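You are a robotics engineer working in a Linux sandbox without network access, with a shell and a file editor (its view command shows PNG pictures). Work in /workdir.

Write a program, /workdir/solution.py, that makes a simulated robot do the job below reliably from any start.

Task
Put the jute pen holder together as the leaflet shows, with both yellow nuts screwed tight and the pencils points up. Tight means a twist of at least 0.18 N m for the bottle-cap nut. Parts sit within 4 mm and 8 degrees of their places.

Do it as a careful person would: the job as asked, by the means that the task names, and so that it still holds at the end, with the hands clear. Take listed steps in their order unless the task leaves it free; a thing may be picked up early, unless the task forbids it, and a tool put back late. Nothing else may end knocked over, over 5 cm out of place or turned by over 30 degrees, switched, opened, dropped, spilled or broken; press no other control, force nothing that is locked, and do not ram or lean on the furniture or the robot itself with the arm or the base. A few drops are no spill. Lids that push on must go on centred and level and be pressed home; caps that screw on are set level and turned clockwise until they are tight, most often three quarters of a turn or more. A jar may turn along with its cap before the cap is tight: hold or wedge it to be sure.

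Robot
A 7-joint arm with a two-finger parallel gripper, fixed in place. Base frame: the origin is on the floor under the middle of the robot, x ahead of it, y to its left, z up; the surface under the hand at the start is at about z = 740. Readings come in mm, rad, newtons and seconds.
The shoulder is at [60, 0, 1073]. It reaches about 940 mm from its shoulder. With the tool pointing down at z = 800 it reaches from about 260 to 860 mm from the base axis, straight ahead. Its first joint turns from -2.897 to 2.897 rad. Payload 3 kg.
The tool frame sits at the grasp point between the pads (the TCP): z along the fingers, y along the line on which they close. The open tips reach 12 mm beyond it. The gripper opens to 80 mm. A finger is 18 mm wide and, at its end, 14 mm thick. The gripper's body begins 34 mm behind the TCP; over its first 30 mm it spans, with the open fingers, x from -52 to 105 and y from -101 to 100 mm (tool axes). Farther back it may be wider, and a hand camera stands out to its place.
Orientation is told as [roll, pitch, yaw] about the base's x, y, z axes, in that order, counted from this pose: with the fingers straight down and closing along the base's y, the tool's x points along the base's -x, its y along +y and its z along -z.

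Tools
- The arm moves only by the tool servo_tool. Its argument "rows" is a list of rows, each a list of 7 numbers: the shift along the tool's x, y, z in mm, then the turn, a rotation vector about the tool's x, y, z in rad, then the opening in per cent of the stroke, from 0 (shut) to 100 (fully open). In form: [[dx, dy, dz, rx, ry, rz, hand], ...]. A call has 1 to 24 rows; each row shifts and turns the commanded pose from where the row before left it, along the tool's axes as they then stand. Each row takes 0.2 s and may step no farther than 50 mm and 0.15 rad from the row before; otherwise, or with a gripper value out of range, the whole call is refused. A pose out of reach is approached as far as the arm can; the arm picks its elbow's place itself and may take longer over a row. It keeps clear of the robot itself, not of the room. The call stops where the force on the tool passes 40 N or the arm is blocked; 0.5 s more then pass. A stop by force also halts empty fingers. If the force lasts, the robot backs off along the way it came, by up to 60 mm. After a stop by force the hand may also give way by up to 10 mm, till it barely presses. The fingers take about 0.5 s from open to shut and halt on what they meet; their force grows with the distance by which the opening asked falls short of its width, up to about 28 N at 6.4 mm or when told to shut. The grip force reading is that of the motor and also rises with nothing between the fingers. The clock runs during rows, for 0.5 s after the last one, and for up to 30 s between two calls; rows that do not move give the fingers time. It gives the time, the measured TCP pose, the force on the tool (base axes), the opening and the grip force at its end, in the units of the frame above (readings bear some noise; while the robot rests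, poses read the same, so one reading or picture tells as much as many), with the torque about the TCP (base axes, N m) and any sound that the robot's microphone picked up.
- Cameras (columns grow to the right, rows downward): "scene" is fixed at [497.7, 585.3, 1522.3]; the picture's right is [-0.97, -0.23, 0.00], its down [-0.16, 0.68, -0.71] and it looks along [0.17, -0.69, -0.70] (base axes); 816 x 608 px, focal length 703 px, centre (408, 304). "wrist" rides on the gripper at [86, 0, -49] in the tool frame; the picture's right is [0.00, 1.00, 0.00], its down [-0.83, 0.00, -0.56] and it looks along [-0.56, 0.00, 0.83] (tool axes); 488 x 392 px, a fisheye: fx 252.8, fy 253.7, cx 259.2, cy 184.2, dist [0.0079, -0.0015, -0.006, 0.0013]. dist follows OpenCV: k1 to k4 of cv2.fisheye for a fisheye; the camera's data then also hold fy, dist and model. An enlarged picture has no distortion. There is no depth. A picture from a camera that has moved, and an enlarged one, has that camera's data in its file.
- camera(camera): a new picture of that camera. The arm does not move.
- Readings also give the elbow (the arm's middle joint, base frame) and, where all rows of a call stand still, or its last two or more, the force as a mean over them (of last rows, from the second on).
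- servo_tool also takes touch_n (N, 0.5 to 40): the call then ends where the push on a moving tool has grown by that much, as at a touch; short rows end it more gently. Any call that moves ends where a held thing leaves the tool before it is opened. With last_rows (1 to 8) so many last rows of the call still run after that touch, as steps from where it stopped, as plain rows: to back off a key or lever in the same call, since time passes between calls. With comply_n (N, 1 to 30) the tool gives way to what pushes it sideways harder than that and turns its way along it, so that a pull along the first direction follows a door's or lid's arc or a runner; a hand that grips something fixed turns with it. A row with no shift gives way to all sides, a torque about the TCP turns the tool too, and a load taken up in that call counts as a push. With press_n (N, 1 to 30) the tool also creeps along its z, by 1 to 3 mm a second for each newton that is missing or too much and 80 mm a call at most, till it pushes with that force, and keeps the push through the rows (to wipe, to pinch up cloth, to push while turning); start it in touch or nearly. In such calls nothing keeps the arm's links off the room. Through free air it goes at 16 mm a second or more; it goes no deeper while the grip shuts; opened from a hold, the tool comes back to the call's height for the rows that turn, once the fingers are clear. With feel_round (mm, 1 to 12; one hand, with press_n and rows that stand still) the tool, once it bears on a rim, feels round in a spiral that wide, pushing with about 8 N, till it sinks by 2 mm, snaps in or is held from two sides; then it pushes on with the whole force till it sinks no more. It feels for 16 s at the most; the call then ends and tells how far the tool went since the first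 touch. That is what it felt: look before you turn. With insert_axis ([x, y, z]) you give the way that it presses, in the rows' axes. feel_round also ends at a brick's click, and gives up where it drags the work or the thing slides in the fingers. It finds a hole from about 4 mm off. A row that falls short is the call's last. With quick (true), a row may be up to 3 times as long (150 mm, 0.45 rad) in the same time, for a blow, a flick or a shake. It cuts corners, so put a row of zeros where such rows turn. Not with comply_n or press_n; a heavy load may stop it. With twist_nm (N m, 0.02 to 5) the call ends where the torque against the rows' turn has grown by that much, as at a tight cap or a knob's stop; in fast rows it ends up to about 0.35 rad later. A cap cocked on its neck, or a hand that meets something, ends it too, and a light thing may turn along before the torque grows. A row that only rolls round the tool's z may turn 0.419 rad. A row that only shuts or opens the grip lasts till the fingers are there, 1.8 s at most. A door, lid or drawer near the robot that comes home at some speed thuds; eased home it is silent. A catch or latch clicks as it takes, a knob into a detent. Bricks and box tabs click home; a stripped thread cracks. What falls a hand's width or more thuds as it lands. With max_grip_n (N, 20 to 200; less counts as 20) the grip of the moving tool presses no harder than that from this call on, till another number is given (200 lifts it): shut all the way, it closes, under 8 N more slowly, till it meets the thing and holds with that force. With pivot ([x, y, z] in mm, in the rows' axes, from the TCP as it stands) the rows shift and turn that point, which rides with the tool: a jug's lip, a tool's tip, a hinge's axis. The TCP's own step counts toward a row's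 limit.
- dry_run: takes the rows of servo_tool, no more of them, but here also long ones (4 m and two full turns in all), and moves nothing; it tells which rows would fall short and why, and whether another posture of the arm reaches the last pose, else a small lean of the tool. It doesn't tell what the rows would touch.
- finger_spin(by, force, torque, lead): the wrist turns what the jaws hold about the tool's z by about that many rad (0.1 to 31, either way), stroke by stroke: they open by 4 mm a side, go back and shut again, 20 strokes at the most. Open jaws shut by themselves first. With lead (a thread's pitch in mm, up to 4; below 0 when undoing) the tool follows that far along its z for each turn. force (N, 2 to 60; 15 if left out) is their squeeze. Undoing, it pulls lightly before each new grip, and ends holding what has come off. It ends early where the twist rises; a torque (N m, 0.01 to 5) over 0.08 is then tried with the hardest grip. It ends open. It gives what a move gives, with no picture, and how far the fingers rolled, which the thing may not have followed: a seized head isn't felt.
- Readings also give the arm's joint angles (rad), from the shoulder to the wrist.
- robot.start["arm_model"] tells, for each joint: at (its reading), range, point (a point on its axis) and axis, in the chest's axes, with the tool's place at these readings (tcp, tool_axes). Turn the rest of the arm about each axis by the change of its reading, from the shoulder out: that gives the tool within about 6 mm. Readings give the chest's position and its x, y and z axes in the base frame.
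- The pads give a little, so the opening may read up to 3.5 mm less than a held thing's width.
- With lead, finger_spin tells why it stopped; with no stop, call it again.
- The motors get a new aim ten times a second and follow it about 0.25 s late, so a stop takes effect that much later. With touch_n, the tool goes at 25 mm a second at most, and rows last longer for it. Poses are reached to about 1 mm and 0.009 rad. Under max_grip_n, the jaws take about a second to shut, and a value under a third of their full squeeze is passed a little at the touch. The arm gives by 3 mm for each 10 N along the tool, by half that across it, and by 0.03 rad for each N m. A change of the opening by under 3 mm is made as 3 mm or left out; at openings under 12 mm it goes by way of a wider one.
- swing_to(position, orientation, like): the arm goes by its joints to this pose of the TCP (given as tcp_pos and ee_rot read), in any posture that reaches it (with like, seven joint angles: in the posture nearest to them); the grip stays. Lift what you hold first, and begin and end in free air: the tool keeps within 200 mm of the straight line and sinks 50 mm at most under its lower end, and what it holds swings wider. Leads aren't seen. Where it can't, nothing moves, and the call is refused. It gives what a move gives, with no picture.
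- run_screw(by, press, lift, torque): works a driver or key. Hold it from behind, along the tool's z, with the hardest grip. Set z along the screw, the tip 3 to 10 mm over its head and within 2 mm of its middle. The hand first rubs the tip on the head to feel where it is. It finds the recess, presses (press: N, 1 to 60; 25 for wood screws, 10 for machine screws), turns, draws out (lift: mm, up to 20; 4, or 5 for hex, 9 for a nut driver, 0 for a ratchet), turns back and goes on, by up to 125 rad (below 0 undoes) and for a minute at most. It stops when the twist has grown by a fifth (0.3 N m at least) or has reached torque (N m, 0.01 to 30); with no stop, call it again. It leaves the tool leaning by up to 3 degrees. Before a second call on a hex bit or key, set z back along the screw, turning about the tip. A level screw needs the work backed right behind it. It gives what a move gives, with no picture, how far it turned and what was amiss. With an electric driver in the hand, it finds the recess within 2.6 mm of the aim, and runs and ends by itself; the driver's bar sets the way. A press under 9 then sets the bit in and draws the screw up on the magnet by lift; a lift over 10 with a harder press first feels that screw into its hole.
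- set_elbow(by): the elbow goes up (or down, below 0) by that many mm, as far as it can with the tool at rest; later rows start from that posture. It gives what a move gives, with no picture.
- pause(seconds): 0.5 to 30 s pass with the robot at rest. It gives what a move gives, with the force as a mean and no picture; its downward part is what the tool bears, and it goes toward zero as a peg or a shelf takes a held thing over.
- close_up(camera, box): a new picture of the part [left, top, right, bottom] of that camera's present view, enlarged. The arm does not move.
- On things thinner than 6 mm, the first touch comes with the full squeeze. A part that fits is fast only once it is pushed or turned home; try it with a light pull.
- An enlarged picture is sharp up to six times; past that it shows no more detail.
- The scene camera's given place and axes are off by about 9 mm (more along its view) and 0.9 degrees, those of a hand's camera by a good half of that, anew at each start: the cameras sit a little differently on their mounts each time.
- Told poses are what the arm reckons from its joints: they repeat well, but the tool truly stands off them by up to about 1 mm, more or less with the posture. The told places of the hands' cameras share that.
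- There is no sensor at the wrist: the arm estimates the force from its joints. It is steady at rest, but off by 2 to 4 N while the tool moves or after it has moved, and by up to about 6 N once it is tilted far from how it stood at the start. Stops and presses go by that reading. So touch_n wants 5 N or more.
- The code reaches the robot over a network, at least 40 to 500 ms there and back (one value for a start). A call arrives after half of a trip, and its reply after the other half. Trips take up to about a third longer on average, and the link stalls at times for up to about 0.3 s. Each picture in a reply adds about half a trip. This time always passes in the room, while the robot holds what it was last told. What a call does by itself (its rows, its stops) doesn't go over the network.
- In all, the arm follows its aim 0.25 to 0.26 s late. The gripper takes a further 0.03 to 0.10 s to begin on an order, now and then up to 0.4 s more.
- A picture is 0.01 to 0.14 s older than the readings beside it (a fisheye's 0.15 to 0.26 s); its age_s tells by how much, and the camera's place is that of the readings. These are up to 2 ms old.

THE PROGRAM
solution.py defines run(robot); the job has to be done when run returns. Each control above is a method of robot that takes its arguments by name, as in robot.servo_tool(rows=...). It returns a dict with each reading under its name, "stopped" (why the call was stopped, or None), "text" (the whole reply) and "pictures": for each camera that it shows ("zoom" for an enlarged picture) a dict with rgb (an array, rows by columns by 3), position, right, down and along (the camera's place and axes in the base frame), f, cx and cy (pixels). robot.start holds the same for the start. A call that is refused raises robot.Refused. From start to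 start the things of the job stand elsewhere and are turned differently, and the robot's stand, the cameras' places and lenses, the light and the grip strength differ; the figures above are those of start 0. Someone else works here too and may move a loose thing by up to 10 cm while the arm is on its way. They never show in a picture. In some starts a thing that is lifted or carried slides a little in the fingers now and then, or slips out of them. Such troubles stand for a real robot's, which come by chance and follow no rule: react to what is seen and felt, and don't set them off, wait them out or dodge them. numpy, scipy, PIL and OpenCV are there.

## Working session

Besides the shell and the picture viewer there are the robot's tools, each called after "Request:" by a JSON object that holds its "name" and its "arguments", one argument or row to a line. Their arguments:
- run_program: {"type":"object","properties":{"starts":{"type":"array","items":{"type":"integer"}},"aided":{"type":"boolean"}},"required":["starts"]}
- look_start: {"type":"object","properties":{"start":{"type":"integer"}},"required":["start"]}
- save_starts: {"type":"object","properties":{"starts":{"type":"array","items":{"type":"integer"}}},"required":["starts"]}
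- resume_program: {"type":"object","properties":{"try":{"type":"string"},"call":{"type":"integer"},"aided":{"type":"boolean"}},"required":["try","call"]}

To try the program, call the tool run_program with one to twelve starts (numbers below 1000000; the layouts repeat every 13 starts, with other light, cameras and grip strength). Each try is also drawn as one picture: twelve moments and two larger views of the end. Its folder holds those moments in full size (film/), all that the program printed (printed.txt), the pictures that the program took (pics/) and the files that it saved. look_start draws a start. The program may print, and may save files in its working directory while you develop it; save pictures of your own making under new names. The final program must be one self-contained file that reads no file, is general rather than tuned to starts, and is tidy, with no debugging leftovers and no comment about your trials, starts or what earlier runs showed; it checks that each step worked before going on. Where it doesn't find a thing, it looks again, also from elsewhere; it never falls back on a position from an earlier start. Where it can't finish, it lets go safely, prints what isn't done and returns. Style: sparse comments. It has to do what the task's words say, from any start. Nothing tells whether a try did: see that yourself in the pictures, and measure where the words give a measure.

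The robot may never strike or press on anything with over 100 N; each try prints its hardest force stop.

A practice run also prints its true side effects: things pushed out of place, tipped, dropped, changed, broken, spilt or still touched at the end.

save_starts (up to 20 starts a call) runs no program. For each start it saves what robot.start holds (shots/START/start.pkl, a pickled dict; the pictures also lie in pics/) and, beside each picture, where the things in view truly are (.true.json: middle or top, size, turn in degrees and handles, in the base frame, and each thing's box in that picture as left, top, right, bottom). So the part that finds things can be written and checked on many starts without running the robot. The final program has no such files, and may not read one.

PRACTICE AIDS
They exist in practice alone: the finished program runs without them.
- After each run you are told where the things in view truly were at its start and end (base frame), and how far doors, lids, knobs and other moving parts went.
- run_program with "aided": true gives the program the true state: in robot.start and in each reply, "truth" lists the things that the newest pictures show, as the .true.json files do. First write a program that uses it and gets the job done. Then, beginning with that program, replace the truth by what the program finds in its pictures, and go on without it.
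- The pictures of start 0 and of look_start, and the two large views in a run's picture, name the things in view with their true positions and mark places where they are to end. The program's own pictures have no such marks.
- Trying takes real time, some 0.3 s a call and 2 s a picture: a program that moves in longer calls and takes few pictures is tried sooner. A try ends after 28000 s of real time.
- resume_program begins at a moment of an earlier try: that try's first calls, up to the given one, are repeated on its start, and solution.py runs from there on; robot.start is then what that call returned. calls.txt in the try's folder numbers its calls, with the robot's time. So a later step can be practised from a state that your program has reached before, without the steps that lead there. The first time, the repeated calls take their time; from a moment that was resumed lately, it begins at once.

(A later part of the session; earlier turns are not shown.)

```bash
cd /workdir && cat src/z_dev.py | sed -n 1,166p; ls runs | tail -60 | tr '\n' ' '
```

```text
# ================================================================ DEV HOOKS
import pickle as _pk, base64 as _b64, traceback as _tb, time as _time, zlib as _zl, os as _os
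np.set_printoptions(precision=2, suppress=True, linewidth=200)
_LOG = []; _S = dict(calls=0, clock=0.0, job=None, n=0)
def _log(*a):
    _LOG.append(f"[{_S['calls']:4d} {_S['clock']:6.1f}] " + " ".join(str(x) for x in a))
    with open("log.txt", "a") as f: f.write(_LOG[-1] + "\n")
class _Robot:
    def __init__(s, r): s._r = r; s.start = r.start; s.Refused = r.Refused
    def __getattr__(s, name):
        if name.startswith("__"): raise AttributeError(name)
        def call(**k):
            _S["calls"] += 1
            try: rep = getattr(s._r, name)(**k)
            except s._r.Refused as e:
                _log("REFUSED", name, str(e)[:200]); raise
            _S["clock"] = rep.get("clock", _S["clock"]); _S["last"] = rep
            if rep.get("stopped") and "as was asked" not in rep["stopped"]: _log("  stopped:", rep["stopped"][:150], "F", rep.get("force"), "T", rep.get("torque"))
            for line in rep.get("text", "").split("\n"):
                if "sound" in line.lower() or "heard" in line.lower(): _log("  SOUND", line[:150])
            return rep
        return call
def _draw(view, thing, others, tag):
    im = np.ascontiguousarray(np.clip(view.rgb, 0, 255).astype(np.uint8)[..., ::-1]) if not hasattr(view, "_im") else view._im
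    o = Outline(view, view.camera, thing, [view.hand, *others], 1.5)
    if len(o.uv):
        o.scan(1.0, 14); o.match(np.zeros(len(o.uv)), 0.4)
        for uv, w, of, s in zip(o.uv, o.weight, o.offset, o.scale):
            ok = w > 0.12 and abs(of / s) < np.hypot(.4, .8 / s)
            cv2.circle(im, (int(round(uv[0] * 16)), int(round(uv[1] * 16))), 18, (255, 80, 0) if ok else (255, 0, 255), -1, cv2.LINE_AA, 4)
    view._im = im; view._k = getattr(view, "_k", 0) + 1
    cv2.putText(im, tag, (4, 14 * view._k), 0, .45, (0, 0, 0), 3); cv2.putText(im, tag, (4, 14 * view._k), 0, .45, (255, 255, 255), 1)
    cv2.imwrite(f"f{view._call:04d}.jpg", im)
_match = match
def match(thing, views, frame, sigma, others, *a, **k):
    t = _time.process_time(); seen, share = _match(thing, views, frame, sigma, others, *a, **k)
    if views[0].dist is None:
        d = frame.inv() * seen.pose * thing.pose.inv() * frame
        _log(f"    fit {thing.kind:14s} sh {share:.2f} d", d.p, "deg", np.degrees(rotvec(d.R)).round(1), f"{_time.process_time() - t:.1f}s")
        for t in _S.get("last", {}).get("truth") or []:
            c = seen.pose(np.array(_MID[thing.kind])) if thing.kind in _MID else None
            if c is not None and np.linalg.norm(c - t["centre"]) < 14 and thing.kind.split()[-1] in t["name"]: _log("        truth err", c - t["centre"], "tilt", t["tilt"], "mine", round(np.degrees(seen.pose.lean), 1))
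        if len(views) == 1: _draw(views[0], seen, others, f"{views[0]._call} {thing.kind} {share:.2f}")
        else: _S["views"] = views
        _FITS.append((views[0]._call, thing.kind, (thing.pose.p, thing.pose.R), (frame.p, frame.R), sigma, [(o.kind, o.pose.p, o.pose.R) for o in others], a, k))
    return seen, share
_MID = {k: (0, 0, h / 2) for k, h in {"base": 66, "tall can": 117, "short can": 70, "reel": 34, "yoke": 5, "nut": 15, "red bangle": 12, "green bangle": 12, "orange divider": 56, "blue divider": 56, "red pencil": 135, "yellow pencil": 135, "blue pencil": 135}.items()}
_FITS = []; _VIEWS = {}
_wrist = Eyes.wrist
def _w(self, picture):
    v = _wrist(self, picture); v._call = _S["calls"]
    _VIEWS[v._call] = dict(jpg=cv2.imencode(".jpg", np.asarray(picture["rgb"])[..., :3], [cv2.IMWRITE_JPEG_QUALITY, 97, cv2.IMWRITE_JPEG_SAMPLING_FACTOR, cv2.IMWRITE_JPEG_SAMPLING_FACTOR_444])[1].tobytes(), pic={k: x for k, x in picture.items() if k != "rgb"}, tool=(v.tool.p, v.tool.R), width=v.width, corr=self.correction.copy(), gains=self.gains.copy())
    return v
Eyes.wrist = _w
def _hook(cls, name, after=None, before=None):
    f = getattr(cls, name)
    def g(self, *a, **k):
        if before: before(self, *a, **k)
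        r = f(self, *a, **k)
        if after: after(self, r, *a, **k)
        return r
    setattr(cls, name, g)
def _hd(job, p): return round(np.degrees(wrap(np.arctan2(-p.R[0, 1], p.R[1, 1]) - job.world.base.pose.yaw)))
def _save(job, tag):
    rob = job.arm.robot; rd = job.arm.reading
    job.arm.robot = job.eyes.robot = None; job.arm.reading = {k: v for k, v in rd.items() if k not in ("pictures", "truth")}
    st = dict(arm={k: v for k, v in job.arm.__dict__.items()}, eyes={k: v for k, v in job.eyes.__dict__.items() if k not in ("arm", "lens")},
              world=job.world.__dict__, held=(job.mover.held, 0), scout={k: v for k, v in job.scout.__dict__.items() if k not in ("arm", "eyes", "mover", "world", "confirmed")}, left=len(job.left), own={k: v for k, v in job.__dict__.items() if k not in ("arm", "eyes", "world", "mover", "scout", "left")},
              lens={k: v for k, v in job.eyes.lens.__dict__.items() if k != "rgb"})
    _pk.dump(_plain(st), open(f"state{_S['calls']:04d}.pkl", "wb"))
    job.arm.robot = job.eyes.robot = rob; job.arm.reading = rd
    _log("STATE", tag)
def _plain(o):
    if isinstance(o, Thing): return ("@T", o.kind, _plain(o.pose), None if o.kind in SHAPES else _plain(o.solids))
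    if isinstance(o, Step): return None
    if isinstance(o, (Pose, Solid, Kinematics, Grasp)): return ("@O", type(o).__name__, _plain({k: v for k, v in o.__dict__.items() if k != "cloud"}))
    if isinstance(o, dict): return {k: _plain(v) for k, v in o.items()}
    if isinstance(o, (list, tuple)): return type(o)(_plain(v) for v in o)
    return o
def _rich(o):
    if isinstance(o, tuple) and o and isinstance(o[0], str) and o[0] == "@T": return Thing(o[1], SHAPES[o[1]] if o[3] is None else _rich(o[3]), _rich(o[2]))
    if isinstance(o, tuple) and o and isinstance(o[0], str) and o[0] == "@O":
        x = object.__new__(globals()[o[1]]); x.__dict__.update(_rich(o[2])); return x
    if isinstance(o, dict): return {k: _rich(v) for k, v in o.items()}
    if isinstance(o, (list, tuple)): return type(o)(_rich(v) for v in o)
    return o
def _restore(robot, blob):
    st = _rich(_pk.loads(blob)); job = object.__new__(Job)
    job.arm = object.__new__(Arm); job.arm.__dict__.update(st["arm"]); job.arm.robot = robot
    job.eyes = object.__new__(Eyes); job.eyes.__dict__.update(st["eyes"]); job.eyes.robot = robot; job.eyes.arm = job.arm
    job.eyes.lens = object.__new__(View); job.eyes.lens.__dict__.update(st["lens"]); job.eyes.lens.rgb = np.zeros((392, 488, 3))
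    job.world = World(740); job.world.__dict__.update(st["world"])
    job.mover = Mover(job.arm, job.eyes, job.world); job.mover.held, _ = st["held"]
    job.scout = Scout(job.arm, job.eyes, job.mover, job.world); job.scout.__dict__.update(st["scout"])
    job.left = leaflet()[18 - st["left"]:]; job.__dict__.update(st["own"])
    return job
def _stock(self, r, *a, **k):
    F = self.frame.inv()
    _log("stock table", round(self.world.table, 2), "clutter", len(self.world.clutter), "wall", self.world.walls[0].solids[0].pose.p[0], "corr", self.eyes.correction * [1, 1, 1, 1e3, 1e3, 1e3])
    _log("   ", "; ".join(f"{t.kind} {middle(t)[:2].round(1)}" for t in [self.world.base] + self.world.loose))
_hook(Scout, "take_stock", _stock)
_hook(Job, "do", before=lambda self, step: (_log("=== STEP", step, step.seat.p), self.surveyed and _save(self, step.kind)))
_hook(Scout, "survey", lambda self, r: (setattr(_S["job"], "surveyed", True), _save(_S["job"], "surveyed")))
def _chosen(self, r, things, step):
    th, g, p, direct = r
    _log(f"  plan{'' if direct else ' STOPOVER'} c{g.cost:.1f}+{p.cost:.1f} w{g.width} at", g.pose((0, 0, 3)).round(), f"tilt {np.degrees(np.arcsin(-g.pose.R[2, 0])):.0f} pick hd {_hd(self, p.pose)} roll {np.degrees(p.pose.R[2, 1]):.0f} op {p.opening} rm {p.room:.1f} slack {self.arm.kin.slack(p.pose):.0f}")
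_hook(Job, "choose", _chosen)
_hook(Job, "place", before=lambda self, step, p: _log(f"  put seat {step.seat.p} c{p.cost:.1f} hd {_hd(self, p.pose)} op {p.opening} rm {p.room:.1f} lift {p.lift}"))
_hook(Job, "stroke", lambda self, r, *a: _log(f"  twist {'T' if r else '-' if a[-1] else '.'}"))
_hook(Job, "hover", before=lambda self, th, p, _: p.stroke and _log(f"  strokes c{p.cost:.1f} hd {_hd(self, p.pose)} tilt {np.degrees(np.arcsin(-p.pose.R[2, 0])):.0f} op {p.opening} rm {p.room:.1f} stroke {np.degrees(p.stroke):.0f}"))
_hook(Job, "take", lambda self, r, *a: _log("  taken width", self.arm.width))
_hook(Job, "blockers", lambda self, r, *a: _log("  blockers", [t.kind for t in r]))
_hook(Job, "take", before=lambda self, *a: (a[-1] is None or a[-1].any()) and _log("  sideways", a[-1]))
_hook(Job, "sight", lambda self, r, step, gate, **k: _log(f"  sight {gate} foot {self.foot():.1f} offset", r))
_hook(Job, "note_touch", before=lambda self, h: _log(f"  touch error {h - self.foot():.1f}"))
_hook(Job, "pass_gate", lambda self, r, *a: _log(f"  passed foot {self.foot():.1f}"))
_hook(Job, "lower", lambda self, r, *a: _log(f"  lowered foot {self.foot():.1f}", "F", self.arm.reading["force"]))
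_hook(Job, "trace", lambda self, r, *a: _log("  traced", r))
_hook(Job, "tighten", lambda self, r, step: _log("  tight after", round(np.degrees(step.turned))))
_hook(Scout, "search", before=lambda self, *a: _log("  SEARCH", *a))
_hook(Scout, "candidates", lambda self, r, chart, kind, *a: _S["job"].surveyed and _log("    candidates", kind, [(round(float(m), 2), middle(t).round().astype(int).tolist()) for m, t in r[:5]], "TRUTH", [(t["centre"], t["yaw"], t["tilt"]) for t in _S["last"].get("truth") or [] if all(w in t["name"] for w in kind.split())]))
def _truth(kind): return [(t["centre"], t["yaw"], t["tilt"]) for t in _S["last"].get("truth") or [] if all(w in t["name"] for w in kind.split())]
def _confirmed(self, r, guesses):
    th = self.world.loose[-1] if r else guesses[0]
    _log("  CONFIRM", r, th.kind, middle(th).round(1), "tilt", round(np.degrees(np.arccos(np.clip(th.pose.R[2, 2], -1, 1)))), "TRUTH", _truth(th.kind))
    for v in _S.pop("views", []): _draw(v, th, self.world.around(middle(th), th), f"{v._call} {th.kind} {r}")
_hook(Scout, "confirm", _confirmed)
_plan = Job.plan
def _timed(self, thing, *steps, rough=False):
    t = _time.process_time(); r = _plan(self, thing, *steps, rough=rough)
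    if rough or _time.process_time() - t > 8: _log(f"  planning rough={rough} {bool(r)} {_time.process_time() - t:.1f}s")
    return r
Job.plan = _timed
def _moved(self, r, *poses, **k):
    e = self.pose.p - poses[-1].p
    if "touch_n" in k or "twist_nm" in k or np.linalg.norm(e) > 2.2: _log("      move", "ok" if r else "STOP", "err", e, "mrad", (rotvec(self.pose.R @ poses[-1].R.T) * 1e3).round(), "F", self.reading["force"], "touch" if "touch_n" in k else f"T {self.reading['torque']}" if "twist_nm" in k else "")
_hook(Arm, "move", _moved)
def _gripped(self, r, *a, **k):
    job = _S["job"]
    _log("      grip", a, "->", self.width, self.reading["grasp_force"], "F", self.reading["force"], *(("T", self.reading["torque"], "off", self.pose.p - self.aim.p) if job.left and job.left[0].screw else ()))
_hook(Arm, "grip", _gripped)
_hook(Arm, "swing", lambda self, r, pose, q: r and np.abs(q - self.joints).max() > 0.08 and _log("      SWING posture off", (self.joints - q).round(2)))
_si = Setback.__init__
def _sb(self, *a):
    _si(self, *a); _log("!!! SETBACK", *a)
    if "way" in a[0] or "reach" in a[0] or "met" in a[0]: _log("      at", _S["job"].arm.pose.p, "q", _S["job"].arm.joints)
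    n = len(_S["job"].left); _S[n] = _S.get(n, 0) + 1
    if _S[n] > _LIM[0] or _S["clock"] > _LIM[1]: raise KeyboardInterrupt("dev abort")
_hook(Job, "recover", before=lambda self: isinstance(_sys.exc_info()[1], Setback) or _log("!!! SETBACK (error)", _tb.format_exc()[-900:]))
import sys as _sys
Setback.__init__ = _sb
_RESUME = None; _LIM = [6, 2000]
def _experiment(job): job.assemble(); job.stand_back()
def run(robot):
    robot = _Robot(robot)
    try:
        if _RESUME:
            _S["calls"] = _RESUME[0]; job = _restore(robot, _zl.decompress(_b64.b64decode(_RESUME[1])))
        else: job = Job(robot)
        _S["job"] = job; _experiment(job)
    except BaseException:
        _log(_tb.format_exc()[-1200:]); print(_tb.format_exc()[-400:])
    _pk.dump((_VIEWS, _FITS), open("fits.pkl", "wb"))
    print("calls", _S["calls"], "clock", _S["clock"], "left", len(job.left), "setbacks", len([l for l in _LOG if "SETBACK" in l]))
018_start4 018_start5 018_start7 019_start39 019_start41 019_start42 019_start43 019_start44 019_start45 019_start46 019_start47 019_start48 019_start49 019_start50 019_start51 020_start42 021_start44 022_start1 022_start11 022_start12 022_start4 022_start6 022_start8 023_start52 023_start53 023_start54 023_start55 023_start56 023_start57 023_start58 023_start59 023_start60 023_start62 023_start63 023_start64 024_start65 024_start66 024_start67 024_start68 024_start69 024_start70 024_start71 024_start72 024_start73 024_start74 024_start75 024_start76 025_start75 026_start77 026_start78 026_start79 026_start80 026_start81 026_start82 026_start83 026_start84 026_start85 026_start86 026_start87 026_start88 
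```

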